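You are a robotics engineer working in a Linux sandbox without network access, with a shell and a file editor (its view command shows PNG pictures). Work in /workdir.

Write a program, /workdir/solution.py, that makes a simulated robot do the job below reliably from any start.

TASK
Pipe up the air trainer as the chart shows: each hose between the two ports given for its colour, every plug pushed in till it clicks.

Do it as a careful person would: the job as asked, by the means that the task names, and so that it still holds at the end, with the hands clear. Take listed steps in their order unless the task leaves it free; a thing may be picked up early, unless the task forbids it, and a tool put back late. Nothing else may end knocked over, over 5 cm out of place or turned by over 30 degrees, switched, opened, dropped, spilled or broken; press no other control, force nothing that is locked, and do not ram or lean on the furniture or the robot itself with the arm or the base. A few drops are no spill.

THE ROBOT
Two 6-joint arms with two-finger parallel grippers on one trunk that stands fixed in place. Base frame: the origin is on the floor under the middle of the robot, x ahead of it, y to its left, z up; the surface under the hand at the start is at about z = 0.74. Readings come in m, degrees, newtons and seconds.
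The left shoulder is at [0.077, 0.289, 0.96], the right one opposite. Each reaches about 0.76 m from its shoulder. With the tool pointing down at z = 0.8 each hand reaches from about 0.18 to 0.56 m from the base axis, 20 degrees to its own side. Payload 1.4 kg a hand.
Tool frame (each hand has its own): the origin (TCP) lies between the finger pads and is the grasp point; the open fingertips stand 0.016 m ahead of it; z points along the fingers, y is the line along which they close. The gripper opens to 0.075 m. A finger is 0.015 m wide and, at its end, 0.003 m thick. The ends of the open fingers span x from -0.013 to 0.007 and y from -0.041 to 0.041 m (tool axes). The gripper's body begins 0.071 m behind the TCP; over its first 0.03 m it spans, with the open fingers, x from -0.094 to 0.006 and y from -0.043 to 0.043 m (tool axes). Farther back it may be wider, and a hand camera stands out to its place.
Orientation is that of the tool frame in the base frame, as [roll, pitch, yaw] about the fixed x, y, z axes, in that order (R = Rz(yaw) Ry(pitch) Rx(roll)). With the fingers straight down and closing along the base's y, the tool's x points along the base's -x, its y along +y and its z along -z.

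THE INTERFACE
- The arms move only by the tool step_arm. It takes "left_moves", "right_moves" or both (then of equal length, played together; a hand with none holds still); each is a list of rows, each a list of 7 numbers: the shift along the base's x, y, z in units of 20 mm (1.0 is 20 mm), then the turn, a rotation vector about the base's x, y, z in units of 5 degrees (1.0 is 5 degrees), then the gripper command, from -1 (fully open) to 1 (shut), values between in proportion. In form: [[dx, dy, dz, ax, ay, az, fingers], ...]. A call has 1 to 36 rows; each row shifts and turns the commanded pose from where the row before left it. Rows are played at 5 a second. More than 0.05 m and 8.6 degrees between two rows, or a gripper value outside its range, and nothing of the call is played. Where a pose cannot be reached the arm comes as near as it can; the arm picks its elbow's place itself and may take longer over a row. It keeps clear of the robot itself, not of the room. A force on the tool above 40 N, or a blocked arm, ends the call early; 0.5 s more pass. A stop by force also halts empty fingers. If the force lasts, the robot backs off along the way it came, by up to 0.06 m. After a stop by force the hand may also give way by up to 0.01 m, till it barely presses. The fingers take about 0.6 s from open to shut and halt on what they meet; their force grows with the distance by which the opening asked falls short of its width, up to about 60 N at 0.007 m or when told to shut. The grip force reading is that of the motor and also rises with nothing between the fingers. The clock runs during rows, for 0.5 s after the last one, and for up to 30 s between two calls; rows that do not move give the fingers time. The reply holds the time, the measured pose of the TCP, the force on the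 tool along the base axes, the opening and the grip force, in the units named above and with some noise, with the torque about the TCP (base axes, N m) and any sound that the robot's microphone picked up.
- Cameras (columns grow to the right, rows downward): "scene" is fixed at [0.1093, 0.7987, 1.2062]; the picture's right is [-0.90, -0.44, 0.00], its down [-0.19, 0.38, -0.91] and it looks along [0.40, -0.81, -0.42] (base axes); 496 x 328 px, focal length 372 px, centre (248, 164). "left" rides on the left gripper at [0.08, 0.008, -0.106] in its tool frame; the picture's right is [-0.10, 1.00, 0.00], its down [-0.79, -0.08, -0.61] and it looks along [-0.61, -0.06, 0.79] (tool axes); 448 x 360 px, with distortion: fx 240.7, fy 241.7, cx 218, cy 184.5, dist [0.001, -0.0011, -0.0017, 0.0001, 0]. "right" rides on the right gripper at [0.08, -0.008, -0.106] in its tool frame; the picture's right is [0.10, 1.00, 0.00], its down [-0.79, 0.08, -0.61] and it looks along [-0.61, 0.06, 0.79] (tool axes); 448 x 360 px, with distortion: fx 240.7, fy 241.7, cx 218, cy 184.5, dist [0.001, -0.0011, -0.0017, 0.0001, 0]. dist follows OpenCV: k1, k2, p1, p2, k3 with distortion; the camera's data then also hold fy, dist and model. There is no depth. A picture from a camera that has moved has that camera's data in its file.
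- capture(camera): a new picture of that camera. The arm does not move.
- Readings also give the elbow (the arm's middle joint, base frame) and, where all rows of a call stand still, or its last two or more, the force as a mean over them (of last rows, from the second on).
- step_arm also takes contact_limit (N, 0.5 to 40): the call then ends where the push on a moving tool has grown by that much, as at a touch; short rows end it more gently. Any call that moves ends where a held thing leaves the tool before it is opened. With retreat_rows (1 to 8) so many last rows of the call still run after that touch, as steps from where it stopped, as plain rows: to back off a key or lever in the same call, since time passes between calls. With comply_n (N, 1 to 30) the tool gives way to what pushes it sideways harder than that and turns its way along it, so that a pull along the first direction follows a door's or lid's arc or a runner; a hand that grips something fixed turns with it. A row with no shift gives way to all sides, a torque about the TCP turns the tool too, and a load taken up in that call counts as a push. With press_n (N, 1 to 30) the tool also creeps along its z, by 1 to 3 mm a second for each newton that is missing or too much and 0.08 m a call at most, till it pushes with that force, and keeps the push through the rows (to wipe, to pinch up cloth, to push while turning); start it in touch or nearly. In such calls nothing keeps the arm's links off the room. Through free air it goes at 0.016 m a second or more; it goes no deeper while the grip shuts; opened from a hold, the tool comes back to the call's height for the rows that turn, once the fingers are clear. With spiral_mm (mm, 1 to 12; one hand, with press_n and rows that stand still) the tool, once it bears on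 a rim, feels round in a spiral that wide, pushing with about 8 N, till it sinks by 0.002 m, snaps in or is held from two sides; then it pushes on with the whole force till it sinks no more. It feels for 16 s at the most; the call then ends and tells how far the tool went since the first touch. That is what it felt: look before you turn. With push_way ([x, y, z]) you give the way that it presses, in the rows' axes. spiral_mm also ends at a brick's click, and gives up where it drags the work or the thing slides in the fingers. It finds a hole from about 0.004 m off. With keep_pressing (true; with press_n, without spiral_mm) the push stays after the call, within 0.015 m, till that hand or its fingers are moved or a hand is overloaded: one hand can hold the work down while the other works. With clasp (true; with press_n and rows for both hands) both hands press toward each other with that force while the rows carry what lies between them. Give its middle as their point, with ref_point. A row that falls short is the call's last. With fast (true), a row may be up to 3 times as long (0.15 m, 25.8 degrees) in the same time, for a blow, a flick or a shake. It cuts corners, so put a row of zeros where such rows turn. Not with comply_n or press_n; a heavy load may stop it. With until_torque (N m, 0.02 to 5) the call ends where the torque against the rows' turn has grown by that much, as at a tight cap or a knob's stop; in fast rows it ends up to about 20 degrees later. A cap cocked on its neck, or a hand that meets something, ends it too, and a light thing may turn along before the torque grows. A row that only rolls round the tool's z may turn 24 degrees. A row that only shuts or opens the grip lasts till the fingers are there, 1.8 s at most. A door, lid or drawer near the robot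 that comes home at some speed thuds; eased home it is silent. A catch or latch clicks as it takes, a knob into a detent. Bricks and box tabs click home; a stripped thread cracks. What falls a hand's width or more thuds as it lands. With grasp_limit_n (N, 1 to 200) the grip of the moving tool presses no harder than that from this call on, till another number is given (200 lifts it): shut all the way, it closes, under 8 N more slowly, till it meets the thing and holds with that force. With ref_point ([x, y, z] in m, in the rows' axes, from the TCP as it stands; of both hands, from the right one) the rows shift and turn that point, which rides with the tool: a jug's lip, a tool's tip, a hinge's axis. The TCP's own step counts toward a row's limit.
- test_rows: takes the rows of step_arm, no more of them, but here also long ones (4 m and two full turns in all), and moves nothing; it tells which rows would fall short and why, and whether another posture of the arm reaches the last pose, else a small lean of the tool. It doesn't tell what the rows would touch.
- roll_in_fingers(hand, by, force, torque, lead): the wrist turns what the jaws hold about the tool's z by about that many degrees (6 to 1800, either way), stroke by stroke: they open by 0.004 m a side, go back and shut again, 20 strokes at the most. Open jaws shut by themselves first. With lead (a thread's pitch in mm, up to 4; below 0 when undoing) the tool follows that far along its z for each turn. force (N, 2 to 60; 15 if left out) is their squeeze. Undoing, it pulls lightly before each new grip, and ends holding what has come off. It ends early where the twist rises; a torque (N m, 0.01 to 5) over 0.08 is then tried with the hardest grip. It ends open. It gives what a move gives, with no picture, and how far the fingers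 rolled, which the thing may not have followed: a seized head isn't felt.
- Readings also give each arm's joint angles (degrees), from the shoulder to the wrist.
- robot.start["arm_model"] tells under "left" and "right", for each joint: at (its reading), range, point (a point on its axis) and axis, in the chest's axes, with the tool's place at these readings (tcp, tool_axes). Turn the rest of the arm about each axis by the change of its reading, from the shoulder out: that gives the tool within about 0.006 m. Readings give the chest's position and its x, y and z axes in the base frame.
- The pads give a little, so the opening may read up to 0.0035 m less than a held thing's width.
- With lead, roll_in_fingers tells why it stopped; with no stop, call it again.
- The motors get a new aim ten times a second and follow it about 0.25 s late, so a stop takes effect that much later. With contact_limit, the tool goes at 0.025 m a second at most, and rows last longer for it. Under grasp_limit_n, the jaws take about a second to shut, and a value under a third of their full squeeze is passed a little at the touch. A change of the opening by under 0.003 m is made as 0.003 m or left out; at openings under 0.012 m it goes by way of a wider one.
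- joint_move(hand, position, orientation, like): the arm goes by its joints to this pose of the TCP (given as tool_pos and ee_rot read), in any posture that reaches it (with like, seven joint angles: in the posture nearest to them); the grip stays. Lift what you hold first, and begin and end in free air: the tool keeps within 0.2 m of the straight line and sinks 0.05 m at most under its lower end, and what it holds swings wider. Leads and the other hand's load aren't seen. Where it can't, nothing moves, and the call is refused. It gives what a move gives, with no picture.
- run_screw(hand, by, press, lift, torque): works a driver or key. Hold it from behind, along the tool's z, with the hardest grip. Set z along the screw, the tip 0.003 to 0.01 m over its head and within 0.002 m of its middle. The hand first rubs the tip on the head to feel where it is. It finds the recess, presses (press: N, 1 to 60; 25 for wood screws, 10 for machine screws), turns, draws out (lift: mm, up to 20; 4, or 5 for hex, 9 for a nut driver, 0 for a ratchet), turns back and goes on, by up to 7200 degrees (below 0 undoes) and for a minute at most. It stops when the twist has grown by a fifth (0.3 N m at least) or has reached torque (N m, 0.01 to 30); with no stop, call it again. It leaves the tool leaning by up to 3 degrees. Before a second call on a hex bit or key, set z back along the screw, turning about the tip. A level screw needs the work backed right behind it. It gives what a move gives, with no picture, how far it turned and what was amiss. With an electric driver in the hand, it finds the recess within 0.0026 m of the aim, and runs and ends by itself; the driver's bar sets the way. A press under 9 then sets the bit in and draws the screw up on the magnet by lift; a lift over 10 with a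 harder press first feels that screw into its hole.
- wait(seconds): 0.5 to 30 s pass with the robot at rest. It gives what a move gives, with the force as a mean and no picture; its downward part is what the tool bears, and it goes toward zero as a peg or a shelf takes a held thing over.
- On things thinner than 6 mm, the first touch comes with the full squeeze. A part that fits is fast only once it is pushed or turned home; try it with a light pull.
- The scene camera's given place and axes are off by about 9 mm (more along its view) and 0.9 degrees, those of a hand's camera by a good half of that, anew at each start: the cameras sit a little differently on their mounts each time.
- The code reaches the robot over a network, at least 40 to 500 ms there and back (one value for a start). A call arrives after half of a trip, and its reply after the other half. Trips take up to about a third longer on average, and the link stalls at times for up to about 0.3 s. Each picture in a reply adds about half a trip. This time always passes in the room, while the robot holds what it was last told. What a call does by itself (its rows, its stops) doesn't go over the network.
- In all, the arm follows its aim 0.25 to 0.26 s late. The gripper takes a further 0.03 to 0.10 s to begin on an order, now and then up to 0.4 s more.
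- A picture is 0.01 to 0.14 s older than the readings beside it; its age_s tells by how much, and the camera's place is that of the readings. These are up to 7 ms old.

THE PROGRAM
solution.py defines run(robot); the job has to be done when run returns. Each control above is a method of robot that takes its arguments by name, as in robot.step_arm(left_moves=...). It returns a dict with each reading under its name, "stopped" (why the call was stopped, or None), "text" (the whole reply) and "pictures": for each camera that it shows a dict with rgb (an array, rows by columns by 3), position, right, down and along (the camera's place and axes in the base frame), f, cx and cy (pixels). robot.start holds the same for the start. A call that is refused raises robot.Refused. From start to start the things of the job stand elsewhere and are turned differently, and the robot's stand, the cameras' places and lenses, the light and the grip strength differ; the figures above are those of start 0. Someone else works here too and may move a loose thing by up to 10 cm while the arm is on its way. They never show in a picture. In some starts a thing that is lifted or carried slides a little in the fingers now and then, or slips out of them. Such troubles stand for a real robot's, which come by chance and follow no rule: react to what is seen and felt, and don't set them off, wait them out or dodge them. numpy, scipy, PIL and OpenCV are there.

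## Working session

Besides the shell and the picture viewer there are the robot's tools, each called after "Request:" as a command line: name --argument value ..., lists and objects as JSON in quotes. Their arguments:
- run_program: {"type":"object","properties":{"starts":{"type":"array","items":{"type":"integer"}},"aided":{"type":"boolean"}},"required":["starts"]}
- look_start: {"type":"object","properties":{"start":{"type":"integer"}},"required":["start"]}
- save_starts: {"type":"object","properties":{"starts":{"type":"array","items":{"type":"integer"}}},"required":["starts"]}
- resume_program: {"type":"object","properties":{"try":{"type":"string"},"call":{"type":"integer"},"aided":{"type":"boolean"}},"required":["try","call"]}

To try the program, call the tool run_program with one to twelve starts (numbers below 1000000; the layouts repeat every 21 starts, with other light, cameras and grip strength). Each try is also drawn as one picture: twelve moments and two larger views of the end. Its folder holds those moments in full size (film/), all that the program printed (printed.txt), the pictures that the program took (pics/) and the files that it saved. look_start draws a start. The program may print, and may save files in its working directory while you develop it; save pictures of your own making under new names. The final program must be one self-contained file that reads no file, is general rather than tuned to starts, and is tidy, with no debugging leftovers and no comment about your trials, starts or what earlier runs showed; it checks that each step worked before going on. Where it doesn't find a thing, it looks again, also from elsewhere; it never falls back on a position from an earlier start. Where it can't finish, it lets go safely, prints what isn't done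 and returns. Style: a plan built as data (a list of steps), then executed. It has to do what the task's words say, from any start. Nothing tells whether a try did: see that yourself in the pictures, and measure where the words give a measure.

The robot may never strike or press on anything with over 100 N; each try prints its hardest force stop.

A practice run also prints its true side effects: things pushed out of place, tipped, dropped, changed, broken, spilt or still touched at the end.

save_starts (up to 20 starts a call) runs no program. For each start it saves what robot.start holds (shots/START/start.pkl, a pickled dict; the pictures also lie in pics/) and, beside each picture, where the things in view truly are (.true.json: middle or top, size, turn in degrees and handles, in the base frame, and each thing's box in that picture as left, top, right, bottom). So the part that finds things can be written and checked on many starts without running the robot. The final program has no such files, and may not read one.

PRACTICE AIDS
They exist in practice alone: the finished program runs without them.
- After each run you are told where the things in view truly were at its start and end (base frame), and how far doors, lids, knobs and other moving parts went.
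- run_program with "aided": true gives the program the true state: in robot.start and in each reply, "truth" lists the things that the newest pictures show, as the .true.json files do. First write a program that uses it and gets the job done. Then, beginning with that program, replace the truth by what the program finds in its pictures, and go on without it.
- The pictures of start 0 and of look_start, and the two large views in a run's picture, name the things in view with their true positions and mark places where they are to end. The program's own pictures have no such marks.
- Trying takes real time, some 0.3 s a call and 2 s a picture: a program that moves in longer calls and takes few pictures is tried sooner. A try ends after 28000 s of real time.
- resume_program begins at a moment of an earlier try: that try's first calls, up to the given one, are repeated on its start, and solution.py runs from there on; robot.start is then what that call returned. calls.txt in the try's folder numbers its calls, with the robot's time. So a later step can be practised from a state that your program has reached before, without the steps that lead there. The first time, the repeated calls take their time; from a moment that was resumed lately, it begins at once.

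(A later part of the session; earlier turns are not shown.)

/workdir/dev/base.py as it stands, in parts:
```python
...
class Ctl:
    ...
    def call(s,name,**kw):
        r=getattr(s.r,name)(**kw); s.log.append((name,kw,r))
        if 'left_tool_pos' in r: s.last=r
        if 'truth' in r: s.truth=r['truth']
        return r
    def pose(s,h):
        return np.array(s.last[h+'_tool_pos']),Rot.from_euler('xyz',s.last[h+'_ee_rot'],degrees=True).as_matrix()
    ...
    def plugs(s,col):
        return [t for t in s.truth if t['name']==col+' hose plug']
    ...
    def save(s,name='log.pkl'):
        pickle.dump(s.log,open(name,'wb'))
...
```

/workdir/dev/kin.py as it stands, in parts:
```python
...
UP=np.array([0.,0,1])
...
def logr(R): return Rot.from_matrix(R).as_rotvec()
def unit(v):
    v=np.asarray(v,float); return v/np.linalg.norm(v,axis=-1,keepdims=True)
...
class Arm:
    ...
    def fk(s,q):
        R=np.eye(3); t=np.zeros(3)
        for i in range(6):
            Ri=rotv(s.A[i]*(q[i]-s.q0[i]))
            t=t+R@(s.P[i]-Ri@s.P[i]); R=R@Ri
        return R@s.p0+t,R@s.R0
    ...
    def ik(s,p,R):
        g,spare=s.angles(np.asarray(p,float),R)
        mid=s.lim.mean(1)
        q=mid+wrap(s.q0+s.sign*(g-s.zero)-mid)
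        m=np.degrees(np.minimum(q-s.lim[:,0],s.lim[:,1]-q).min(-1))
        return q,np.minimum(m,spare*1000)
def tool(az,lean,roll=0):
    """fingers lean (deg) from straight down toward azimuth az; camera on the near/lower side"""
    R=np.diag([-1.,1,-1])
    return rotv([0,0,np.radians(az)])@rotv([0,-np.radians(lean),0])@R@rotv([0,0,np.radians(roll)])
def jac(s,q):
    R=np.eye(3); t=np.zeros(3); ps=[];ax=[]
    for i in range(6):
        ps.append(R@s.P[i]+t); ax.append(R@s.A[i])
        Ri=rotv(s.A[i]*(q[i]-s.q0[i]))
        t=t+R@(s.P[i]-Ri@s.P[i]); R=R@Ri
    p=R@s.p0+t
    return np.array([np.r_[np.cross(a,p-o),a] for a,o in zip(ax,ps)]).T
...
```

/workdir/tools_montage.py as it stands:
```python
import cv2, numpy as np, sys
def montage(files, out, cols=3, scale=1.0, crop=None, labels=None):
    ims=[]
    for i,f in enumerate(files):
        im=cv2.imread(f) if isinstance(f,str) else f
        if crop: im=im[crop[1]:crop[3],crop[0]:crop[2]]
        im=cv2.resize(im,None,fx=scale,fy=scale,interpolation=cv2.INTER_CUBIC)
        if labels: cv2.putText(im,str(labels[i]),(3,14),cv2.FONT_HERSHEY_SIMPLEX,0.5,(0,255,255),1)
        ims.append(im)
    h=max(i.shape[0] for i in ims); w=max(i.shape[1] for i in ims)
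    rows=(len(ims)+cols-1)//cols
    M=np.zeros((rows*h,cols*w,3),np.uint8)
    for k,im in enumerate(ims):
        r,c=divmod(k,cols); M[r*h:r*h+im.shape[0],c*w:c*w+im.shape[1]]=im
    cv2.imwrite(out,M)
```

View /workdir/tmp/m1.png

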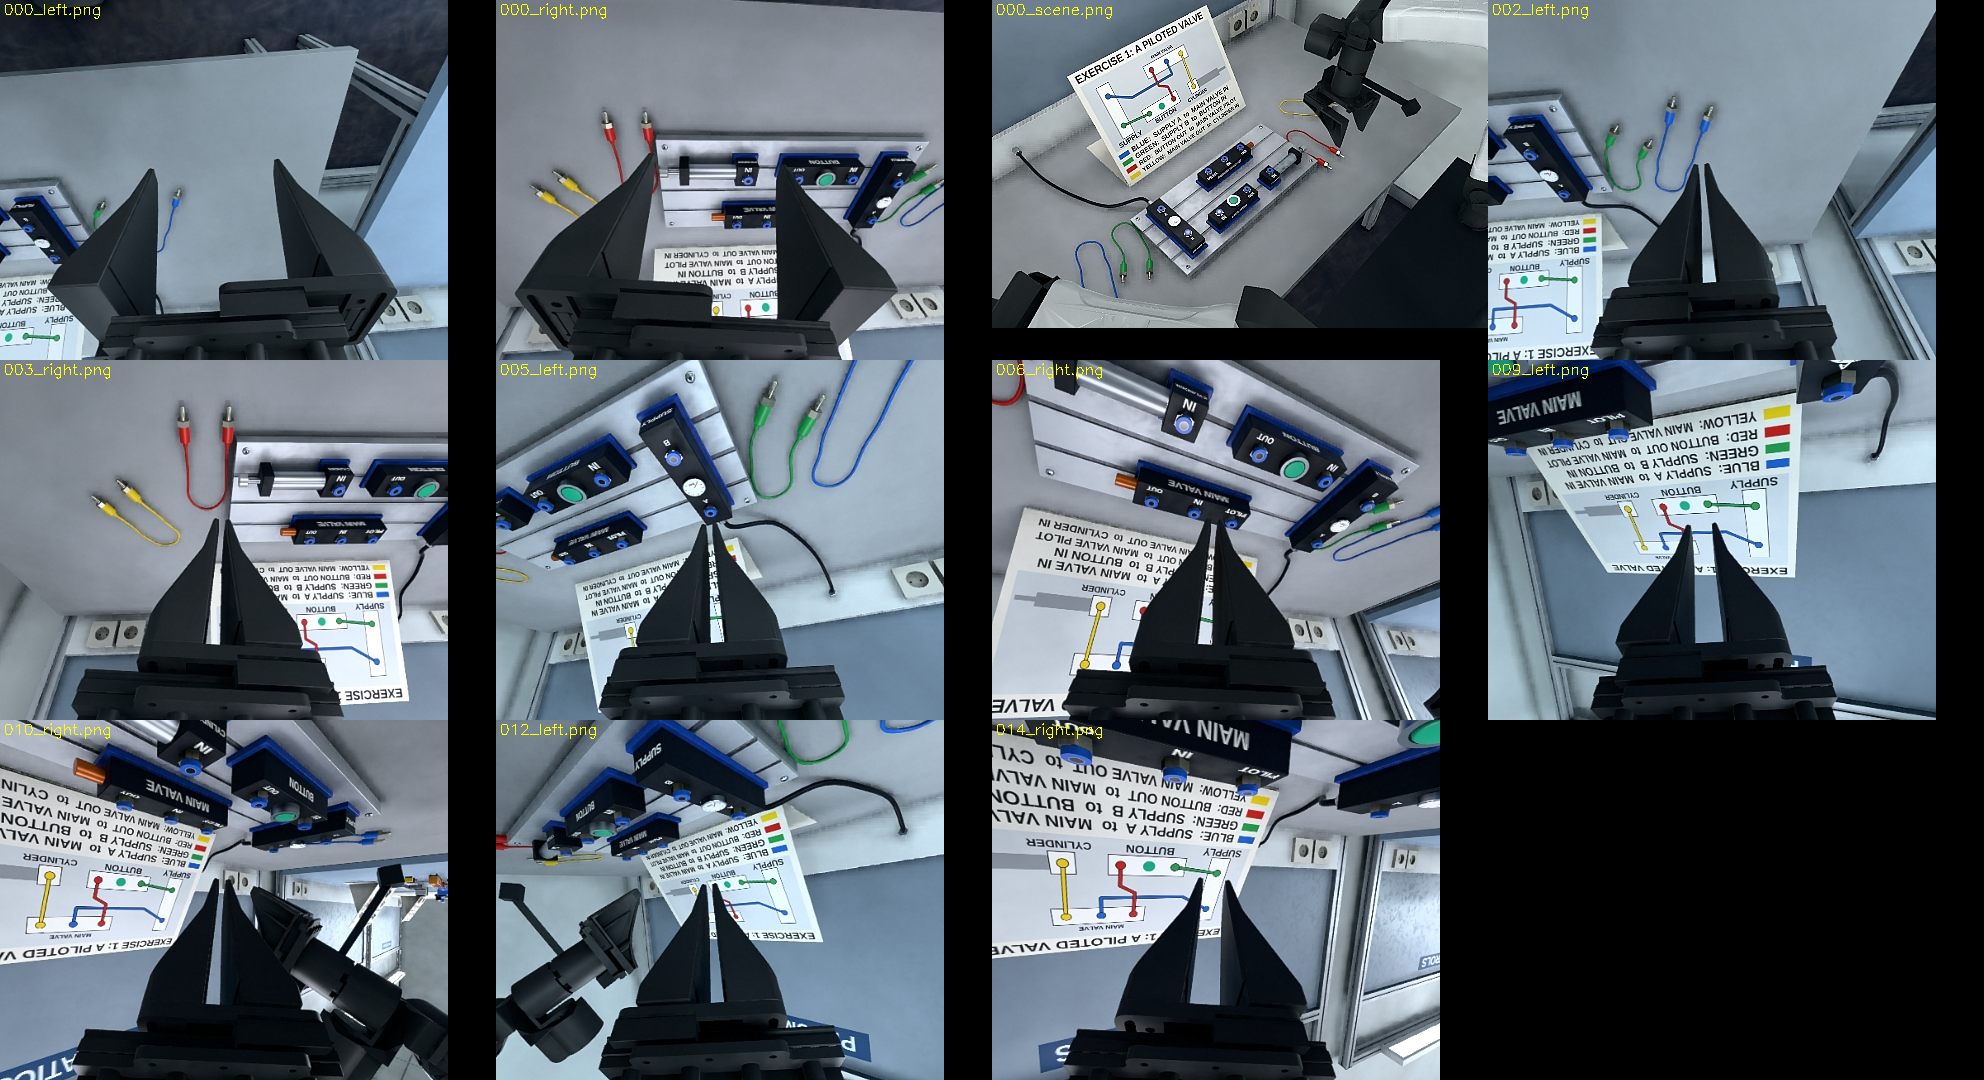

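```bash
cd /workdir; for r in 005 006 007 008 009 010 011; do echo $r $(ls runs/${r}_start0/pics/*.png | xargs -n1 basename | tr '\n' ' '); done; cat dev/e5.py; tail -n 30 runs/011_start0/printed.txt | cut -c1-260
```

```text
005 000_left.png 000_right.png 000_scene.png 005_left.png 007_left.png 008_scene.png 011_left.png 013_left.png 014_scene.png 016_scene.png 018_left.png 019_right.png 020_scene.png 022_left.png 023_right.png 024_scene.png 026_left.png 027_right.png 028_scene.png 029_scene.png 030_scene.png 031_scene.png
006 000_left.png 000_right.png 000_scene.png 005_left.png 007_left.png 008_scene.png 010_left.png 016_left.png 017_right.png 026_left.png 027_right.png 030_left.png 031_right.png
007 033_right.png 037_left.png 038_right.png
008 029_right.png 046_left.png 047_right.png 050_left.png 051_right.png
009 034_right.png
010 034_right.png 045_left.png 046_right.png
011 000_left.png 000_right.png 000_scene.png 008_left.png 014_left.png 015_right.png 022_left.png 023_right.png 065_left.png 066_right.png
def run(robot):
    c=Ctl(robot); t0=time.time()
    def sh(r):
        pl=max(c.plugs('blue'),key=lambda t:t['centre'][2]); print('      plug',pl['centre'],pl['tilt'],pl['yaw'],'mean',r.get('left_mean force'),'tcp',r['left_tool_pos'],r['left_ee_rot'])
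        return np.array(pl['centre'])
    try:
        P=np.array([0.359,0.337,0.747]); az=-8
        d=np.array([np.cos(np.radians(az)),np.sin(np.radians(az)),0])
        R=tool(az,-30)
        G=P+d*0.009+[0,0,0.014]
        c.move('right',[0.42,0.02,0.88],tool(70,50),-1)
        c.move('left',G+[-0.03,0,0.08],tool(az,-25),opening(0.035))
        c.move('left',G+[0,0,0.015],R,still=1)
        c.move('left',G+[0,0,-0.012],R,step=0.004,contact_limit=6)
        c.move('left',g=1,still=2); c.cap('left')
        c.move('left',G+[0,0,0.04])
        c.move('left',G+[0,0,0.12],tool(az,15));
        R=tool(-15,60)
        B=np.array([0.485,0.170,0.801])
        c.move('left',[0.42,0.25,0.9],R); 
        c.move('left',B+[0,0,0.06],R,still=2); c.cap('left'); c.cap('right')
        T=c.pose('left')[0]+B+[0,0,0.030]-sh(c.last)
        settle(c,'left',T,R); T=c.pose('left')[0]+B+[0,0,0.030]-sh(c.last)
        settle(c,'left',T,R); sh(c.last); c.cap('left'); c.cap('right')
        for dx,dy in [(0,0),(2,0),(-2,0),(0,2.5),(3.5,0),(-3.5,0)]:
            print('OFFSET',dx,dy,'real',time.time()-t0)
            settle(c,'left',T+[dx/1000,dy/1000,0],R); sh(c.last)
            r=c.move('left',still=2,press_n=8,spiral_mm=5,push_way=[0,0,-1]); sh(r)
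            r=c.move('left',c.pose('left')[0]+[0,0,0.018],step=0.005,still=1); sh(r)
        c.cap('left'); c.cap('right')
    finally:
        c.save()
      plug [0.484, 0.17, 0.814] 3 -103.0 mean None tcp [0.4761, 0.1731, 0.8179] [178.8, 60.3, 164.2]
OFFSET 0 2.5 real 146.18517589569092
35 left t 56.4 to [0.4773 0.1738 0.8355] m 34 err mm [ -1.8  -0.8 -16.4] deg [0.7 0.5 0. ] F [13.3, -4.7, -4.8] open 0.0129 60.1 stop stopped in row 2 (left hand): the force on the tool passed its limit at 57 N (the readings are from after the stop); the comma
36 left t 57.5 to [0.4769 0.1736 0.8322] m 34 err mm [ -1.    0.1 -12.6] deg [ 0.8  1.2 -0.1] F [12.6, -3.6, -6.9] open 0.0129 59.3 stop stopped in row 2 (left hand): the force on the tool passed its limit at 53 N (the readings are from after the stop); the co
37 left t 58.7 to [0.477  0.1738 0.8323] m 35 err mm [ -1.1   0.  -12.2] deg [ 0.8  1.1 -0.1] F [12.2, -3.9, -11.7] open 0.0129 60.3 stop stopped in row 2 (left hand): the force on the tool passed its limit at 51 N (the readings are from after the stop); the c
38 left t 59.9 to [0.477  0.1738 0.8324] m 35 err mm [ -1.   -0.  -12.4] deg [ 0.8  1.4 -0.3] F [10.5, -3.9, -5.9] open 0.0129 59.9 stop stopped in row 2 (left hand): the force on the tool passed its limit at 49 N (the readings are from after the stop); the co
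39 left t 61.1 to [0.477  0.1738 0.8324] m 35 err mm [ -1.4   0.3 -11.9] deg [ 0.8  1.4 -0.3] F [10.8, -3.3, -8.6] open 0.0129 60.1 stop stopped in row 2 (left hand): the force on the tool passed its limit at 53 N (the readings are from after the stop); the co
      plug [0.484, 0.171, 0.815] 3 -103.0 mean None tcp [0.4756, 0.1741, 0.8205] [179.3, 58.4, 164.1]
40 left t 63.2 to [0.4756 0.1741 0.8205] m 35 err mm [ 0.3 -0.5 -1.1] deg [-0.4 -1.6 -0.1] F [8.6, -3.2, -7.4] open 0.0129 60.0 stop stopped in row 3 (left hand): the force on the tool passed its limit at 42 N (the readings are from after the stop); the comman
      plug [0.484, 0.171, 0.815] 3 -104.0 mean [-0.3, -0.05, 4.97] tcp [0.4759, 0.1736, 0.8194] [179.2, 60.0, 163.9]
41 left t 64.5 to [0.4759 0.1736 0.8374] m 34 err mm [ -0.5  -0.1 -17.1] deg [ 0.3  0.7 -0.1] F [10.4, -3.8, -3.2] open 0.0129 60.1 stop stopped in row 4 (left hand): the force on the tool passed its limit at 53 N (the readings are from after the stop); the co
      plug [0.484, 0.171, 0.815] 3 -104.0 mean None tcp [0.4754, 0.1735, 0.8203] [179.0, 59.2, 163.6]
OFFSET 3.5 0 real 169.8634169101715
42 left t 65.9 to [0.4808 0.1713 0.8355] m 34 err mm [ -4.5   1.7 -14.4] deg [ 1.   1.9 -0.6] F [8.9, -3.0, -8.7] open 0.0129 60.0 stop stopped in row 2 (left hand): the force on the tool passed its limit at 40 N (the readings are from after the stop); the com
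43 left t 67.2 to [0.4799 0.1716 0.8326] m 35 err mm [ -4.1   0.9 -11.2] deg [ 1.1  1.9 -0.6] F [9.8, -2.2, -9.1] open 0.0129 59.9 stop stopped in row 2 (left hand): the force on the tool passed its limit at 40 N (the readings are from after the stop); the com
44 left t 68.3 to [0.4798 0.1715 0.8327] m 35 err mm [-3.9  1.1 -9.4] deg [ 0.9  1.6 -0.6] F [25.2, -7.8, -26.9] open 0.0129 60.0 stop None ['stops so far: 14, the hardest at 57 N']
45 left t 69.4 to [0.4837 0.1705 0.8424] m 35 err mm [ -3.5   0.9 -12.1] deg [ 0.6  0.5 -0.5] F [-0.9, 1.3, 7.5] open 0.0129 60.1 stop stopped in row 2 (left hand): the force on the tool passed its limit at 40 N (the readings are from after the stop); the comm
46 left t 70.5 to [0.4807 0.1713 0.8345] m 36 err mm [-0.5 -0.5 -2.9] deg [ 0.6  0.4 -0.5] F [3.4, 0.3, -3.9] open 0.0129 60.0 stop None ['stops so far: 15, the hardest at 57 N']
      plug [0.489, 0.169, 0.827] 4 -104.0 mean None tcp [0.4802, 0.1708, 0.8316] [179.1, 59.5, 163.7]
47 left t 73.7 to [0.4807 0.1713 0.8345] m 36 err mm [  9.2  -3.4 -14.9] deg [-0.9 -3.5 -0.3] F [0.5, -0.4, 2.2] open 0.0129 60.0 stop stopped in row 3 (left hand): it sank and bears again, or is held from two sides; the commanded pose is now the measured one 
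      plug [0.499, 0.165, 0.817] 8 -104.0 mean [-0.29, 0.52, 6.15] tcp [0.4899, 0.1679, 0.8196] [179.9, 63.6, 164.6]
48 left t 75.3 to [0.4899 0.1679 0.8376] m 35 err mm [-1.1  0.7 -2.3] deg [ 0.1  0.2 -0. ] F [0.6, -0.9, -5.2] open 0.0129 59.3 stop None ['stops so far: 15, the hardest at 57 N']
      plug [0.497, 0.166, 0.831] 8 -104.0 mean None tcp [0.4888, 0.1686, 0.8353] [179.8, 63.4, 164.5]
OFFSET -3.5 0 real 201.42160725593567
49 left t 76.5 to [0.4738 0.1713 0.8355] m 34 err mm [-0.1 -0.1 -0.6] deg [ 0.3 -0.2 -0.4] F [2.8, -0.8, -4.4] open 0.0129 60.3 stop None ['stops so far: 15, the hardest at 57 N']
      plug [0.482, 0.168, 0.83] 4 -104.0 mean None tcp [0.4737, 0.1712, 0.8349] [179.3, 60.1, 164.0]
50 left t 83.2 to [0.4738 0.1713 0.8355] m 34 err mm [  9.5  -3.2 -17.1] deg [-2.5 -7.4 -0.4] F [-2.5, 0.6, 1.3] open 0.0129 60.0 stop stopped in row 3 (left hand): it sank and bears again, or is held from two sides; the commanded pose is now the measured one 
      plug [0.492, 0.165, 0.817] 12 -104.0 mean [-1.26, 0.43, 7.68] tcp [0.4833, 0.1681, 0.8184] [-178.8, 67.8, 165.7]
51 left t 84.9 to [0.4833 0.1681 0.8364] m 26 err mm [-0.5  0.2 -3.3] deg [ 0.1  0.3 -0.1] F [0.8, -0.1, -5.8] open 0.0129 60.1 stop None ['stops so far: 15, the hardest at 57 N']
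      plug [0.491, 0.165, 0.83] 12 -104.0 mean None tcp [0.4828, 0.1683, 0.8331] [-178.8, 67.5, 165.6]
```

```bash
cd /workdir; python3 -c "
from tools_montage import *
P='runs/011_start0/pics/'
montage([P+'008_left.png',P+'014_left.png',P+'015_right.png',P+'022_left.png',P+'023_right.png','runs/010_start0/pics/046_right.png'],'tmp/m1.png',3,2.0,crop=(64,30,384,270))"
```

```text
(no output)
```

View /workdir/tmp/m1.png

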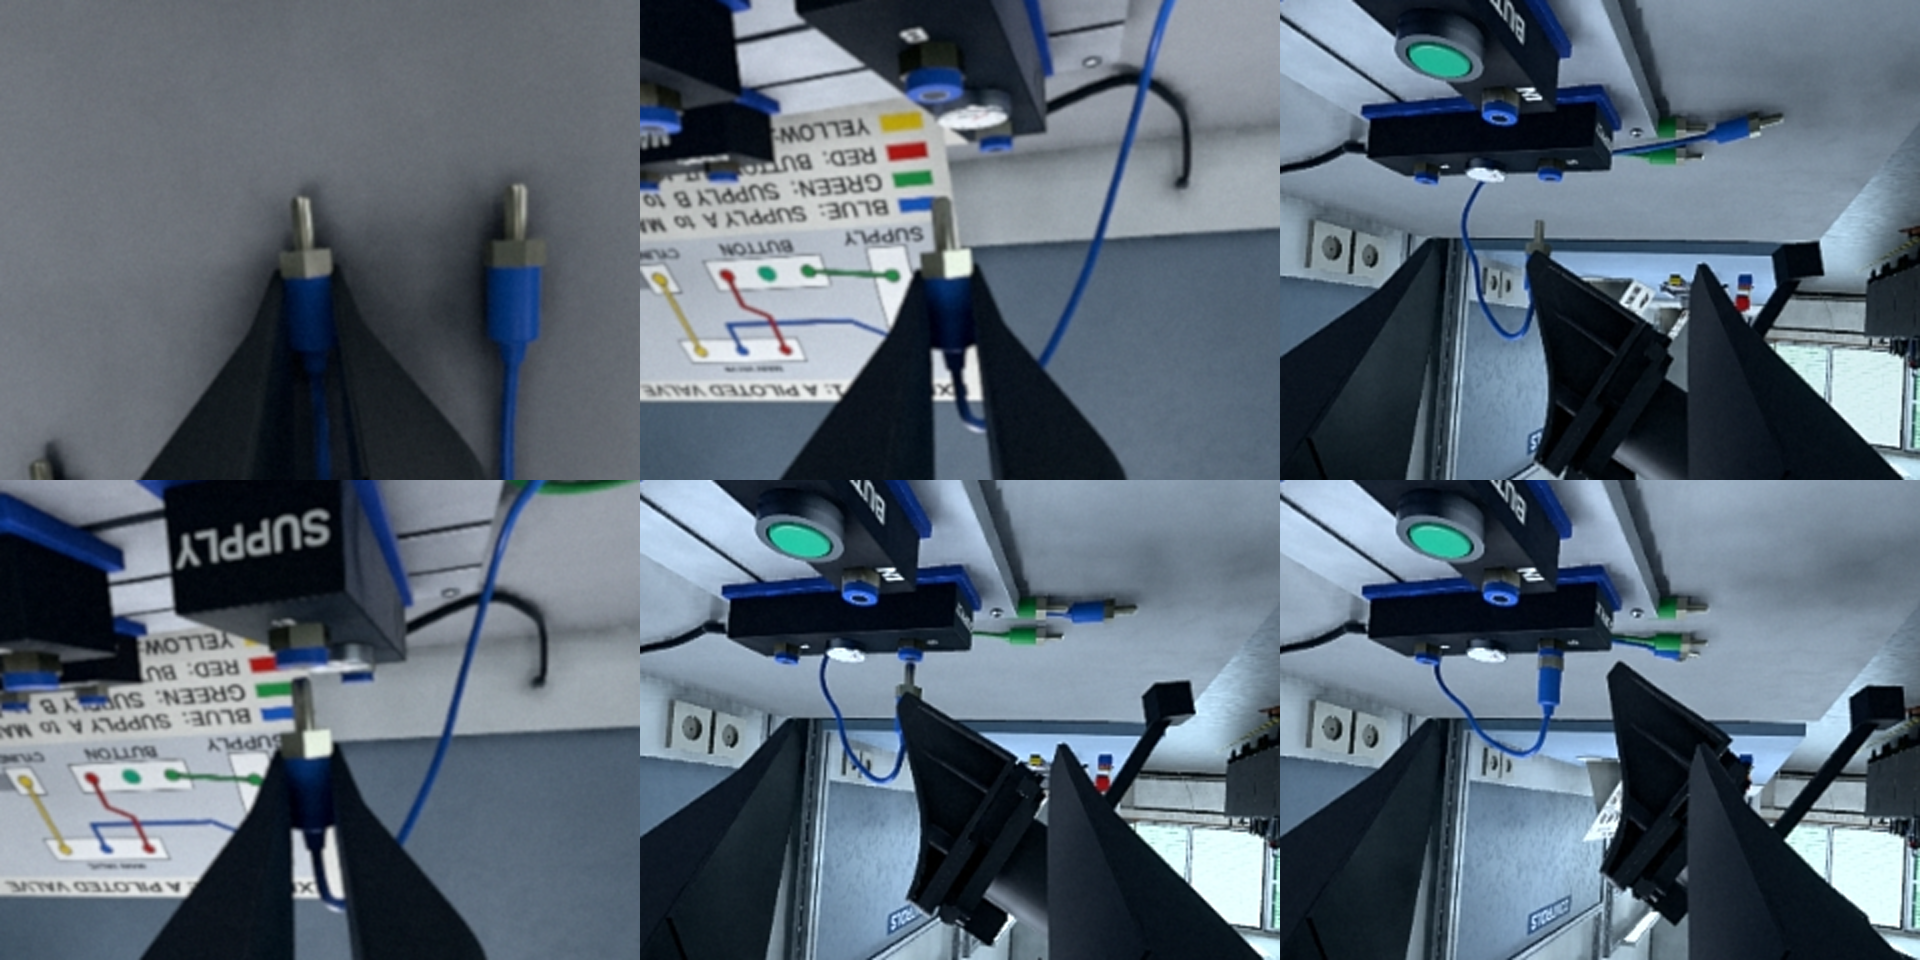

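```bash
cd /workdir; sed -n 1,30p runs/011_start0/calls.txt | cut -c1-150; cat dev/e4.py; cat dev/model0.py | cut -c1-1500
```

```text
1 3.6 s step_arm
2 6.2 s step_arm
3 7.7 s step_arm
4 9.9 s step_arm
5 11.5 s step_arm
6 11.7 s capture
7 12.9 s step_arm
8 15.2 s step_arm
9 17.5 s step_arm
10 19.4 s step_arm
11 19.6 s capture
12 20.0 s capture
13 21.4 s step_arm
14 22.5 s step_arm
15 23.6 s step_arm
16 24.7 s step_arm
17 25.8 s step_arm
18 26.0 s capture
19 26.3 s capture
20 27.5 s step_arm
21 28.6 s step_arm
22 33.2 s step_arm
23 35.0 s step_arm
24 36.1 s step_arm
25 37.3 s step_arm
26 38.4 s step_arm
27 39.5 s step_arm
28 40.5 s step_arm
29 44.5 s step_arm
30 46.2 s step_arm
K=np.array([300,300,300,10,10,10.])
def run(robot):
    c=Ctl(robot,MODEL0); t0=time.time()
    def sh(r):
        pl=max(c.plugs('blue'),key=lambda t:t['centre'][2]); print('      plug',pl['centre'],pl['tilt'],pl['yaw'],'mean',r.get('left_mean force'),'tq',r['left_wrist_torque'],'tcp',r['left_tool_pos'],r['left_ee_rot'])
    try:
        c.g['left']=1
        r=c.call('wait',seconds=0.5); c.cmd['left']=c.pose('left')
        sh(r)
        p,R=c.cmd['left']; A=c.arm['left']
        q=A.ik(p,R)[0]; J=A.jac(q)
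        for F in (5,10,15,20,25,30,35,0):
            r=c.move('left',*A.fk(q+J.T@[0,0,-F,0,0,0]/K),step=0.01,turn=2,still=2); sh(r)
            if r['stopped'] or 'click' in r['text']: break
        r=c.move('left',g=opening(0.03),still=2); sh(r)
        r=c.move('left',c.cmd['left'][0]-R[:,2]*0.03,still=2); sh(r)
        c.cap('left'); c.cap('right')
        print('real',time.time()-t0)
    finally:
        c.save()
MODEL0={'arm_model': {'left': {'at': [31.76, 16.96, 0.0, 84.69, 78.02, 89.48, 31.12], 'range': [[-148.0, 173.0], [-88.0, 118.0], [0.0, 0.0], [2.0, 175.0], [-88.0, 88.0], [2.0, 178.0], [-118.0, 118.0]], 'point': [[0.06, 0.3, -0.0409], [0.077, 0.2895, 0.0], [0.077, 0.2895, 0.0], [0.1425, 0.2489, 0.2525], [0.3568, 0.1162, 0.2618], [0.3908, 0.0952, 0.1881], [0.3572, 0.1157, 0.1525]], 'axis': [[0.0, 0.0, -1.0], [0.5264, 0.8503, 0.0], [0.0, 0.0, 0.0], [0.5264, 0.8503, 0.0], [0.5264, 0.8503, 0.0], [0.8502, -0.5264, 0.0058], [-0.0002, 0.0107, 0.9999]], 'slides': [False, False, False, False, False, False, False], 'tcp': [0.3132, 0.1147, 0.0215], 'tool_axes': [[-0.9999, 0.0113, -0.0003], [0.0113, 0.9999, -0.0107], [0.0002, -0.0107, -0.9999]]}, 'right': {'at': [29.94, 14.08, 0.0, 83.35, 82.08, 90.45, 29.37], 'range': [[-148.0, 173.0], [-88.0, 118.0], [0.0, 0.0], [2.0, 175.0], [-88.0, 88.0], [2.0, 178.0], [-118.0, 118.0]], 'point': [[0.06, -0.3, -0.0409], [0.0773, -0.29, 0.0], [0.0773, -0.29, 0.0], [0.133, -0.2579, 0.2561], [0.3502, -0.1328, 0.2839], [0.385, -0.1128, 0.2102], [0.3512, -0.1326, 0.1746]], 'axis': [[0.0, 0.0, 1.0], [-0.4991, 0.8666, 0.0], [0.0, 0.0, 0.0], [-0.4991, 0.8666, 0.0], [-0.4991, 0.8666, 0.0], [-0.8665, -0.499, -0.0085], [0.0112, -0.0026, -0.9999]], 'slides': [False, False, False, False, False, False, False], 'tcp': [0.3087, -0.1334, 0.0431], 'tool_axes':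 [[-0.9999, -0.0099, -0.0112], [-0.0098, 0.9999, -0.0027], [0.0112, -0.0026, -0.9999]]}}, 'chest position': [-0.
```

```bash
cd /workdir; cat > dev/e7.py <<'E'
K=np.array([300,300,300,10,10,10.])
def run(robot):
    c=Ctl(robot); t0=time.time()
    def sh(r=None,tag=''):
        pl=max(c.plugs('blue'),key=lambda t:t['centre'][2]); r=c.last
        if tag: print('  ',tag,'plug',pl['centre'],pl['tilt'],'F',r['left_contact_force'],'tcp',r['left_tool_pos'],r['left_ee_rot'],r['stopped'],[l for l in r['text'].split('\n') if 'heard' in l])
        return np.array(pl['centre'])
    import builtins,io,contextlib
    def q(f,*a,**k):
        with contextlib.redirect_stdout(io.StringIO()): return f(*a,**k)
    try:
        c.g['left']=1
        R=tool(-15,60); A=c.arm['left']
        B=np.array([0.485,0.170,0.801])
        T=c.pose('left')[0]+B+[0,0,0.029]-sh()
        fw=unit([R[0,2],R[1,2],0]); lat=np.cross(UP,fw)
        def loaded(p,F):
            qq=A.ik(p,R)[0]; return A.fk(qq+A.jac(qq).T@[0,0,-F,0,0,0]/K)
        for dx,dy,F in [(-4,0,3),(-6,1.5,3),(-4,-1.5,2)]:
            print('OFFSET',dx,dy,F,'real',time.time()-t0)
            P=T+fw*dx/1000+lat*dy/1000
            q(settle,c,'left',P,R); sh(tag='hover')
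            base=c.cmd['left'][0]-[0,0,0.004]
            q(c.move,'left',base,R,still=1); sh(tag='touch')
            q(c.move,'left',*loaded(base,F),step=0.004,still=1); sh(tag='load')
            for k in range(1,8):
                q(c.move,'left',*loaded(base+R[:,2]*0.0015*k,F),still=0); p=sh(tag='slide %d'%k)
                if p[2]<0.819: break
            q(c.move,'left',c.pose('left')[0]+[0,0,0.016],R,step=0.005,still=1); sh(tag='up')
    finally:
        c.save()
E
cat dev/kin.py dev/base.py dev/e7.py > solution.py
```

```text
(no output)
```

Request:
resume_program --try "011_start0" --call 21 --aided true

```text
start 0: the program ran to its end; ended at 73 s after 39 calls; force stops 0; side effects: air blue hose b is still touched; picture: runs/013_start0/film.png
truly, at the start (base frame, m): blue hose middle [0.475, 0.349, 0.743]; blue hose plug middle [0.367, 0.392, 0.747], turned -98.0 degrees; blue hose plug middle [0.359, 0.337, 0.747], turned -98.0 degrees; green hose middle [0.51, 0.26, 0.743]; green hose plug middle [0.429, 0.292, 0.747], turned -97.0 degrees; green hose plug middle [0.422, 0.237, 0.747], turned -97.0 degrees; red hose middle [0.536, -0.309, 0.743]; red hose plug middle [0.447, -0.287, 0.747], turned -86.0 degrees; red hose plug middle [0.45, -0.342, 0.747], turned -86.0 degrees; yellow hose middle [0.502, -0.436, 0.743]; yellow hose plug middle [0.411, -0.42, 0.747], turned -82.0 degrees; yellow hose plug middle [0.418, -0.475, 0.747], turned -83.0 degrees; trainer push button middle [0.475, 0.04, 0.799], slid to -0.0 (shut 0.0, open 0.004)
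truly, at the end (base frame, m): blue hose middle [0.517, 0.216, 0.798]; blue hose plug middle [0.376, 0.249, 0.747], turned -94.0 degrees; blue hose plug middle [0.491, 0.168, 0.84], turned -103.0 degrees; green hose middle [0.51, 0.26, 0.743]; green hose plug middle [0.429, 0.292, 0.747], turned -97.0 degrees; green hose plug middle [0.422, 0.237, 0.747], turned -97.0 degrees; red hose middle [0.536, -0.309, 0.743]; red hose plug middle [0.447, -0.287, 0.747], turned -86.0 degrees; yellow hose plug middle [0.411, -0.42, 0.747], turned -82.0 degrees; yellow hose plug middle [0.418, -0.475, 0.747], turned -83.0 degrees; trainer push button middle [0.475, 0.04, 0.799], slid to -0.0 (shut 0.0, open 0.004); piping chart middle [0.747, -0.103, 0.873], turned -96.0 degrees
truly, parts that move: trainer push button slides from 0 (shut) to 4 (open) mm: -0 at the start, -0 to -0 on the way, -0 at the end
745, 0.8341] [179.6, 59.8, 165.2] None []
   touch plug [0.479, 0.173, 0.827] 4 F [-1.2, 0.6, 4.4] tcp [0.4722, 0.174, 0.8306] [179.6, 59.8, 165.2] None []
   load plug [0.48, 0.173, 0.827] 4 F [-6.7, 2.9, 9.3] tcp [0.4723, 0.1741, 0.8294] [179.7, 60.0, 165.2] None []
   slide 1 plug [0.48, 0.172, 0.827] 4 F [-7.0, 3.9, 9.0] tcp [0.4727, 0.1736, 0.8293] [179.7, 60.1, 165.2] None []
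   slide 2 plug [0.483, 0.172, 0.827] 4 F [-7.5, 2.9, 9.7] tcp [0.4752, 0.1735, 0.8291] [179.7, 60.4, 165.3] None []
   slide 3 plug [0.484, 0.171, 0.827] 4 F [-5.4, 2.8, 7.2] tcp [0.4765, 0.1724, 0.829] [179.7, 60.4, 165.2] None []
   slide 4 plug [0.486, 0.171, 0.825] 4 F [-1.8, 0.6, 4.8] tcp [0.4783, 0.1722, 0.8279] [179.8, 60.4, 165.3] None []
   slide 5 plug [0.486, 0.17, 0.824] 4 F [0.0, 0.6, 4.1] tcp [0.4786, 0.1717, 0.8269] [179.7, 60.4, 165.3] None []
   slide 6 plug [0.487, 0.17, 0.823] 4 F [-4.5, 2.2, 6.3] tcp [0.4792, 0.1721, 0.8253] [179.7, 60.2, 165.3] None []
   slide 7 plug [0.487, 0.17, 0.822] 4 F [-11.5, 3.3, 11.8] tcp [0.4793, 0.1722, 0.8237] [179.7, 59.9, 165.3] None []
   up plug [0.485, 0.171, 0.836] 4 F [1.0, -1.1, -4.9] tcp [0.4793, 0.1736, 0.8398] [179.8, 60.3, 165.6] None []
OFFSET -4 -1.5 2 real 84.97091889381409
   hover plug [0.48, 0.17, 0.831] 4 F [-2.9, 2.3, 1.4] tcp [0.4729, 0.1711, 0.8347] [179.7, 59.9, 165.0] None []
   touch plug [0.48, 0.17, 0.828] 5 F [0.0, 1.1, 3.9] tcp [0.473, 0.1713, 0.8314] [179.7, 59.7, 165.0] None []
   load plug [0.479, 0.17, 0.827] 4 F [-4.5, 0.9, 3.4] tcp [0.4726, 0.1727, 0.8303] [179.8, 59.7, 165.1] None []
   slide 1 plug [0.48, 0.17, 0.827] 4 F [-6.6, 2.9, 8.0] tcp [0.473, 0.1717, 0.8299] [179.8, 59.7, 165.1] None []
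   slide 2 plug [0.482, 0.169, 0.827] 4 F [-7.8, 2.2, 8.6] tcp [0.4747, 0.1716, 0.8297] [179.8, 59.9, 165.1] None []
   slide 3 plug [0.484, 0.168, 0.827] 4 F [-6.1, 2.3, 5.2] tcp [0.4768, 0.1701, 0.8295] [179.8, 60.2, 165.0] None []
   slide 4 plug [0.486, 0.168, 0.827] 4 F [-7.0, 2.8, 7.1] tcp [0.4785, 0.1693, 0.8294] [179.8, 60.4, 165.1] None []
   slide 5 plug [0.488, 0.167, 0.827] 4 F [-6.3, 2.3, 8.6] tcp [0.4808, 0.1685, 0.8294] [179.9, 60.6, 165.1] None []
   slide 6 plug [0.49, 0.166, 0.827] 3 F [-5.9, 3.5, 7.9] tcp [0.4827, 0.1683, 0.8293] [179.9, 60.8, 165.1] None []
   slide 7 plug [0.492, 0.166, 0.827] 3 F [-5.9, 1.5, 8.6] tcp [0.4846, 0.1683, 0.829] [179.9, 61.0, 165.3] None []
   up plug [0.491, 0.167, 0.84] 4 F [1.1, -1.2, -5.4] tcp [0.4851, 0.1707, 0.8439] [179.9, 60.5, 165.5] None []
```

```bash
cd /workdir; head -22 runs/013_start0/printed.txt; python3 - <<'E'
import pickle
L=pickle.load(open('runs/013_start0/log.pkl','rb'))
print(L[5][2]['text'])
E
```

```text
OFFSET -4 0 3 real 0.00028514862060546875
   hover plug [0.481, 0.171, 0.83] 2 F [2.7, 0.1, -4.8] tcp [0.4737, 0.1725, 0.8343] [179.7, 60.0, 164.9] None []
   touch plug [0.481, 0.17, 0.828] 2 F [-1.5, 0.3, 3.4] tcp [0.473, 0.1724, 0.8316] [179.7, 59.8, 164.9] None []
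   load plug [0.48, 0.17, 0.827] 2 F [0.4, 0.7, 7.0] tcp [0.4715, 0.1722, 0.8296] [179.7, 59.7, 164.9] None []
   slide 1 plug [0.48, 0.17, 0.827] 2 F [-6.0, 2.8, 8.8] tcp [0.472, 0.1719, 0.8294] [179.7, 59.8, 164.9] None []
   slide 2 plug [0.482, 0.169, 0.827] 2 F [-5.9, 2.4, 6.5] tcp [0.4745, 0.1721, 0.8295] [179.7, 60.1, 165.1] None []
   slide 3 plug [0.484, 0.169, 0.827] 2 F [-7.0, 2.6, 7.9] tcp [0.4762, 0.1719, 0.8296] [179.8, 60.1, 165.1] None []
   slide 4 plug [0.485, 0.168, 0.827] 2 F [-7.2, 2.1, 8.7] tcp [0.4776, 0.1711, 0.8291] [179.8, 60.2, 165.1] None []
   slide 5 plug [0.485, 0.168, 0.827] 2 F [-13.8, 3.4, 13.9] tcp [0.4782, 0.1717, 0.829] [179.8, 60.1, 165.2] None []
   slide 6 plug [0.486, 0.168, 0.827] 2 F [-20.8, 5.9, 19.7] tcp [0.4785, 0.1716, 0.8286] [179.8, 60.1, 165.2] None []
   slide 7 plug [0.487, 0.168, 0.827] 4 F [-22.6, 8.5, 21.4] tcp [0.4804, 0.171, 0.8281] [179.7, 60.2, 165.2] None []
   up plug [0.488, 0.169, 0.841] 4 F [1.7, -1.3, -4.6] tcp [0.4814, 0.1724, 0.8448] [179.7, 60.5, 165.4] None []
OFFSET -6 1.5 3 real 40.535088300704956
   hover plug [0.479, 0.173, 0.831] 4 F [-2.2, 1.8, 4.4] tcp [0.4719, 0.1745, 0.8341] [179.6, 59.8, 165.2] None []
   touch plug [0.479, 0.173, 0.827] 4 F [-1.2, 0.6, 4.4] tcp [0.4722, 0.174, 0.8306] [179.6, 59.8, 165.2] None []
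   load plug [0.48, 0.173, 0.827] 4 F [-6.7, 2.9, 9.3] tcp [0.4723, 0.1741, 0.8294] [179.7, 60.0, 165.2] None []
   slide 1 plug [0.48, 0.172, 0.827] 4 F [-7.0, 3.9, 9.0] tcp [0.4727, 0.1736, 0.8293] [179.7, 60.1, 165.2] None []
   slide 2 plug [0.483, 0.172, 0.827] 4 F [-7.5, 2.9, 9.7] tcp [0.4752, 0.1735, 0.8291] [179.7, 60.4, 165.3] None []
   slide 3 plug [0.484, 0.171, 0.827] 4 F [-5.4, 2.8, 7.2] tcp [0.4765, 0.1724, 0.829] [179.7, 60.4, 165.2] None []
   slide 4 plug [0.486, 0.171, 0.825] 4 F [-1.8, 0.6, 4.8] tcp [0.4783, 0.1722, 0.8279] [179.8, 60.4, 165.3] None []
   slide 5 plug [0.486, 0.17, 0.824] 4 F [0.0, 0.6, 4.1] tcp [0.4786, 0.1717, 0.8269] [179.7, 60.4, 165.3] None []
   slide 6 plug [0.487, 0.17, 0.823] 4 F [-4.5, 2.2, 6.3] tcp [0.4792, 0.1721, 0.8253] [179.7, 60.2, 165.3] None []
t: 34.9
left_tool_pos: [0.4715, 0.1722, 0.8296]
left_ee_rot: [179.7, 59.7, 164.9]
left_contact_force: [0.4, 0.7, 7.0]
left_wrist_torque: [0.02, 0.05, -0.12]
left_opening: 0.0129
left_grip_force: 60.4
left_joint angles: [18.3, 21.5, 0.0, 141.4, -42.6, 93.1, 1.6]
left_elbow: [0.171, 0.2631, 1.2059]
right_tool_pos: [0.4192, 0.0187, 0.8796]
right_ee_rot: [179.5, 49.5, -111.2]
right_contact_force: [0.1, -0.4, 0.4]
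right_wrist_torque: [0.01, 0.02, 0.02]
right_opening: 0.075
right_grip_force: 0.1
right_joint angles: [34.9, 24.0, 0.0, 110.0, 2.1, 64.4, -23.7]
right_elbow: [0.1641, -0.2271, 1.201]
left joints allow a turn about the tool's z of: [120.0, -120.0]
chest position: [-0.0001, -0.0002, 0.9602]
chest axes: [[1.0, 0.0, 0.0001], [0.0, 1.0, 0.0], [-0.0001, 0.0, 1.0]]
```

```bash
cd /workdir; cat >> dev/base.py <<'E'
import io,contextlib
def quiet(f,*a,**k):
    with contextlib.redirect_stdout(io.StringIO()): return f(*a,**k)
def path(c,h,poses,**kw):
    P=[c.cmd[h]]+list(poses); rows=[]
    for (a,Ra),(b,Rb) in zip(P,P[1:]):
        rows.append([float(x) for x in (*((b-a)/0.02),*(np.degrees(logr(Rb@Ra.T))/5),c.g[h])])
    r=c.call('step_arm',**{h+'_moves':rows},**kw)
    c.cmd[h]=c.pose(h) if r['stopped'] else P[-1]
    return r
E
cat > dev/e8.py <<'E'
K=np.array([300,300,300,10,10,10.])
def run(robot):
    c=Ctl(robot); t0=time.time(); q=quiet
    def sh(tag=''):
        pl=max(c.plugs('blue'),key=lambda t:t['centre'][2]); r=c.last
        if tag: print('  ',tag,r['t'],'plug',pl['centre'],pl['tilt'],'F',r['left_contact_force'],'tcp',r['left_tool_pos'],(r['stopped'] or '')[:50],[l for l in r['text'].split('\n') if 'heard' in l])
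        return np.array(pl['centre'])
    try:
        c.g['left']=1
        R=tool(-15,60); A=c.arm['left']
        B=np.array([0.485,0.1705,0.801])
        T=c.pose('left')[0]+B+[0,0,0.029]-sh()
        fw=unit([R[0,2],R[1,2],0]); lat=np.cross(UP,fw)
        def loaded(p,F):
            qq=A.ik(p,R)[0]; return A.fk(qq+A.jac(qq).T@[0,0,-F,0,0,0]/K)
        for dx,dy,F,amp in [(-4,0,1,3),(-4,-2,1,3),(-4,2,1,3),(-4,-2,1,6),(-4,2,1,6),(-4,3.5,1,6)]:
            print('OFFSET',dx,dy,F,amp,'real',time.time()-t0)
            P=T+fw*dx/1000+lat*dy/1000
            q(settle,c,'left',P,R); sh('hover')
            base=c.cmd['left'][0]-[0,0,0.004]
            path(c,'left',[(base,R),loaded(base,F)]); sh('load')
            for j in range(3):
                path(c,'left',[loaded(base+R[:,2]*0.0003*k+lat*amp/1000*np.sin(k*np.pi/2),F) for k in range(1+12*j,13+12*j)]); p=sh('slide')
                if p[2]<0.8235: break
            q(c.move,'left',c.pose('left')[0]+[0,0,0.016],R,step=0.005,still=1)
    finally:
        c.save()
E
cat dev/kin.py dev/base.py dev/e8.py > solution.py
```

```text
(no output)
```

Request:
resume_program --try "011_start0" --call 21 --aided true

```text
start 0: the program ran to its end; ended at 110 s after 44 calls; force stops 0; side effects: air blue hose b is still touched; picture: runs/014_start0/film.png
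truly, at the start (base frame, m): blue hose middle [0.475, 0.349, 0.743]; blue hose plug middle [0.367, 0.392, 0.747], turned -98.0 degrees; blue hose plug middle [0.359, 0.337, 0.747], turned -98.0 degrees; green hose middle [0.51, 0.26, 0.743]; green hose plug middle [0.429, 0.292, 0.747], turned -97.0 degrees; green hose plug middle [0.422, 0.237, 0.747], turned -97.0 degrees; red hose middle [0.536, -0.309, 0.743]; red hose plug middle [0.447, -0.287, 0.747], turned -86.0 degrees; red hose plug middle [0.45, -0.342, 0.747], turned -86.0 degrees; yellow hose middle [0.502, -0.436, 0.743]; yellow hose plug middle [0.411, -0.42, 0.747], turned -82.0 degrees; yellow hose plug middle [0.418, -0.475, 0.747], turned -83.0 degrees; trainer push button middle [0.475, 0.04, 0.799], slid to -0.0 (shut 0.0, open 0.004)
truly, at the end (base frame, m): blue hose middle [0.515, 0.221, 0.799]; blue hose plug middle [0.376, 0.249, 0.747], turned -95.0 degrees; blue hose plug middle [0.488, 0.175, 0.839], turned -103.0 degrees; green hose middle [0.51, 0.26, 0.743]; green hose plug middle [0.429, 0.292, 0.747], turned -97.0 degrees; green hose plug middle [0.422, 0.237, 0.747], turned -97.0 degrees; yellow hose plug middle [0.418, -0.475, 0.747], turned -83.0 degrees; trainer push button middle [0.475, 0.04, 0.799], slid to -0.0 (shut 0.0, open 0.004); piping chart middle [0.747, -0.103, 0.873], turned -96.0 degrees
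truly, parts that move: trainer push button slides from 0 (shut) to 4 (open) mm: -0 at the start, -0 to -0 on the way, -0 at the end
] tcp [0.4721, 0.1727, 0.8306]  []
   slide 36.1 plug [0.483, 0.169, 0.827] 2 F [-6.2, 1.8, 5.3] tcp [0.4752, 0.1723, 0.83]  []
   slide 39.2 plug [0.485, 0.171, 0.824] 1 F [-4.8, 1.3, 1.8] tcp [0.4781, 0.1723, 0.8275]  []
   slide 42.4 plug [0.486, 0.17, 0.82] 2 F [-11.8, 3.1, 8.1] tcp [0.4791, 0.173, 0.8235]  []
OFFSET -4 -2 1 3 real 45.505526542663574
   hover 46.3 plug [0.48, 0.17, 0.83] 2 F [-0.7, 1.0, -2.0] tcp [0.473, 0.1716, 0.8338]  []
   load 47.4 plug [0.48, 0.17, 0.827] 2 F [-0.9, -0.1, 2.4] tcp [0.4727, 0.1727, 0.8307]  []
   slide 50.5 plug [0.483, 0.168, 0.827] 2 F [-2.9, 1.6, 2.8] tcp [0.4761, 0.1709, 0.8304]  []
   slide 53.6 plug [0.488, 0.167, 0.827] 2 F [-5.7, 3.0, 4.9] tcp [0.4806, 0.1697, 0.8303]  []
   slide 56.7 plug [0.491, 0.166, 0.827] 2 F [-5.2, 1.4, 6.1] tcp [0.4841, 0.1694, 0.8296]  []
OFFSET -4 2 1 3 real 89.39885520935059
   hover 63.1 plug [0.482, 0.173, 0.831] 2 F [-4.1, 1.9, 3.0] tcp [0.4745, 0.1749, 0.8342]  []
   load 64.2 plug [0.482, 0.173, 0.827] 2 F [-3.4, 0.9, 4.0] tcp [0.4744, 0.175, 0.8306]  []
   slide 67.4 plug [0.485, 0.171, 0.825] 2 F [-3.6, 0.6, 2.4] tcp [0.4777, 0.1738, 0.8287]  []
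   slide 70.5 plug [0.486, 0.171, 0.822] 2 F [-11.8, 3.1, 9.2] tcp [0.4789, 0.174, 0.8254]  []
OFFSET -4 -2 1 6 real 127.72892260551453
   hover 75.5 plug [0.481, 0.17, 0.831] 2 F [-3.6, 2.1, 2.5] tcp [0.4733, 0.1713, 0.8347]  []
   load 76.6 plug [0.48, 0.169, 0.827] 2 F [-1.4, 1.0, 4.2] tcp [0.4725, 0.171, 0.8306]  []
   slide 79.7 plug [0.484, 0.17, 0.826] 1 F [-2.1, 0.2, 2.5] tcp [0.4771, 0.1729, 0.8292]  []
   slide 82.8 plug [0.486, 0.17, 0.823] 1 F [-7.2, 1.0, 4.1] tcp [0.4786, 0.1732, 0.8269]  []
OFFSET -4 2 1 6 real 168.5948565006256
   hover 88.2 plug [0.481, 0.173, 0.83] 2 F [-3.0, 1.7, -0.3] tcp [0.4738, 0.1747, 0.834]  []
   load 89.3 plug [0.481, 0.172, 0.827] 2 F [-0.4, 0.8, 2.8] tcp [0.4737, 0.1739, 0.8305]  []
   slide 92.4 plug [0.485, 0.171, 0.826] 2 F [-3.8, 0.1, 3.0] tcp [0.4775, 0.1741, 0.8285]  []
   slide 95.5 plug [0.486, 0.171, 0.823] 2 F [-8.4, 0.7, 6.6] tcp [0.4786, 0.1737, 0.8264]  []
OFFSET -4 3.5 1 6 real 206.93790102005005
   hover 100.8 plug [0.482, 0.175, 0.831] 2 F [-4.1, 2.6, 1.7] tcp [0.475, 0.1762, 0.8349]  []
   load 101.9 plug [0.482, 0.174, 0.827] 2 F [0.5, -0.4, 3.9] tcp [0.4741, 0.1764, 0.8304]  []
   slide 105.1 plug [0.485, 0.171, 0.826] 2 F [-5.0, -0.7, 1.9] tcp [0.4779, 0.1751, 0.8291]  []
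   slide 108.2 plug [0.486, 0.171, 0.823] 2 F [-7.0, 0.4, 7.6] tcp [0.479, 0.1744, 0.8261]  []
```

```bash
cd /workdir; cat runs/014_start0/printed.txt
```

```text
OFFSET -4 0 1 3 real 0.0001761913299560547
   hover 31.9 plug [0.481, 0.171, 0.83] 2 F [3.2, -0.4, -4.4] tcp [0.4735, 0.1729, 0.8339]  []
   load 33.0 plug [0.48, 0.171, 0.827] 2 F [-2.0, 1.3, 4.5] tcp [0.4721, 0.1727, 0.8306]  []
   slide 36.1 plug [0.483, 0.169, 0.827] 2 F [-6.2, 1.8, 5.3] tcp [0.4752, 0.1723, 0.83]  []
   slide 39.2 plug [0.485, 0.171, 0.824] 1 F [-4.8, 1.3, 1.8] tcp [0.4781, 0.1723, 0.8275]  []
   slide 42.4 plug [0.486, 0.17, 0.82] 2 F [-11.8, 3.1, 8.1] tcp [0.4791, 0.173, 0.8235]  []
OFFSET -4 -2 1 3 real 45.505526542663574
   hover 46.3 plug [0.48, 0.17, 0.83] 2 F [-0.7, 1.0, -2.0] tcp [0.473, 0.1716, 0.8338]  []
   load 47.4 plug [0.48, 0.17, 0.827] 2 F [-0.9, -0.1, 2.4] tcp [0.4727, 0.1727, 0.8307]  []
   slide 50.5 plug [0.483, 0.168, 0.827] 2 F [-2.9, 1.6, 2.8] tcp [0.4761, 0.1709, 0.8304]  []
   slide 53.6 plug [0.488, 0.167, 0.827] 2 F [-5.7, 3.0, 4.9] tcp [0.4806, 0.1697, 0.8303]  []
   slide 56.7 plug [0.491, 0.166, 0.827] 2 F [-5.2, 1.4, 6.1] tcp [0.4841, 0.1694, 0.8296]  []
OFFSET -4 2 1 3 real 89.39885520935059
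   hover 63.1 plug [0.482, 0.173, 0.831] 2 F [-4.1, 1.9, 3.0] tcp [0.4745, 0.1749, 0.8342]  []
   load 64.2 plug [0.482, 0.173, 0.827] 2 F [-3.4, 0.9, 4.0] tcp [0.4744, 0.175, 0.8306]  []
   slide 67.4 plug [0.485, 0.171, 0.825] 2 F [-3.6, 0.6, 2.4] tcp [0.4777, 0.1738, 0.8287]  []
   slide 70.5 plug [0.486, 0.171, 0.822] 2 F [-11.8, 3.1, 9.2] tcp [0.4789, 0.174, 0.8254]  []
OFFSET -4 -2 1 6 real 127.72892260551453
   hover 75.5 plug [0.481, 0.17, 0.831] 2 F [-3.6, 2.1, 2.5] tcp [0.4733, 0.1713, 0.8347]  []
   load 76.6 plug [0.48, 0.169, 0.827] 2 F [-1.4, 1.0, 4.2] tcp [0.4725, 0.171, 0.8306]  []
   slide 79.7 plug [0.484, 0.17, 0.826] 1 F [-2.1, 0.2, 2.5] tcp [0.4771, 0.1729, 0.8292]  []
   slide 82.8 plug [0.486, 0.17, 0.823] 1 F [-7.2, 1.0, 4.1] tcp [0.4786, 0.1732, 0.8269]  []
OFFSET -4 2 1 6 real 168.5948565006256
   hover 88.2 plug [0.481, 0.173, 0.83] 2 F [-3.0, 1.7, -0.3] tcp [0.4738, 0.1747, 0.834]  []
   load 89.3 plug [0.481, 0.172, 0.827] 2 F [-0.4, 0.8, 2.8] tcp [0.4737, 0.1739, 0.8305]  []
   slide 92.4 plug [0.485, 0.171, 0.826] 2 F [-3.8, 0.1, 3.0] tcp [0.4775, 0.1741, 0.8285]  []
   slide 95.5 plug [0.486, 0.171, 0.823] 2 F [-8.4, 0.7, 6.6] tcp [0.4786, 0.1737, 0.8264]  []
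OFFSET -4 3.5 1 6 real 206.93790102005005
   hover 100.8 plug [0.482, 0.175, 0.831] 2 F [-4.1, 2.6, 1.7] tcp [0.475, 0.1762, 0.8349]  []
   load 101.9 plug [0.482, 0.174, 0.827] 2 F [0.5, -0.4, 3.9] tcp [0.4741, 0.1764, 0.8304]  []
   slide 105.1 plug [0.485, 0.171, 0.826] 2 F [-5.0, -0.7, 1.9] tcp [0.4779, 0.1751, 0.8291]  []
   slide 108.2 plug [0.486, 0.171, 0.823] 2 F [-7.0, 0.4, 7.6] tcp [0.479, 0.1744, 0.8261]  []
```

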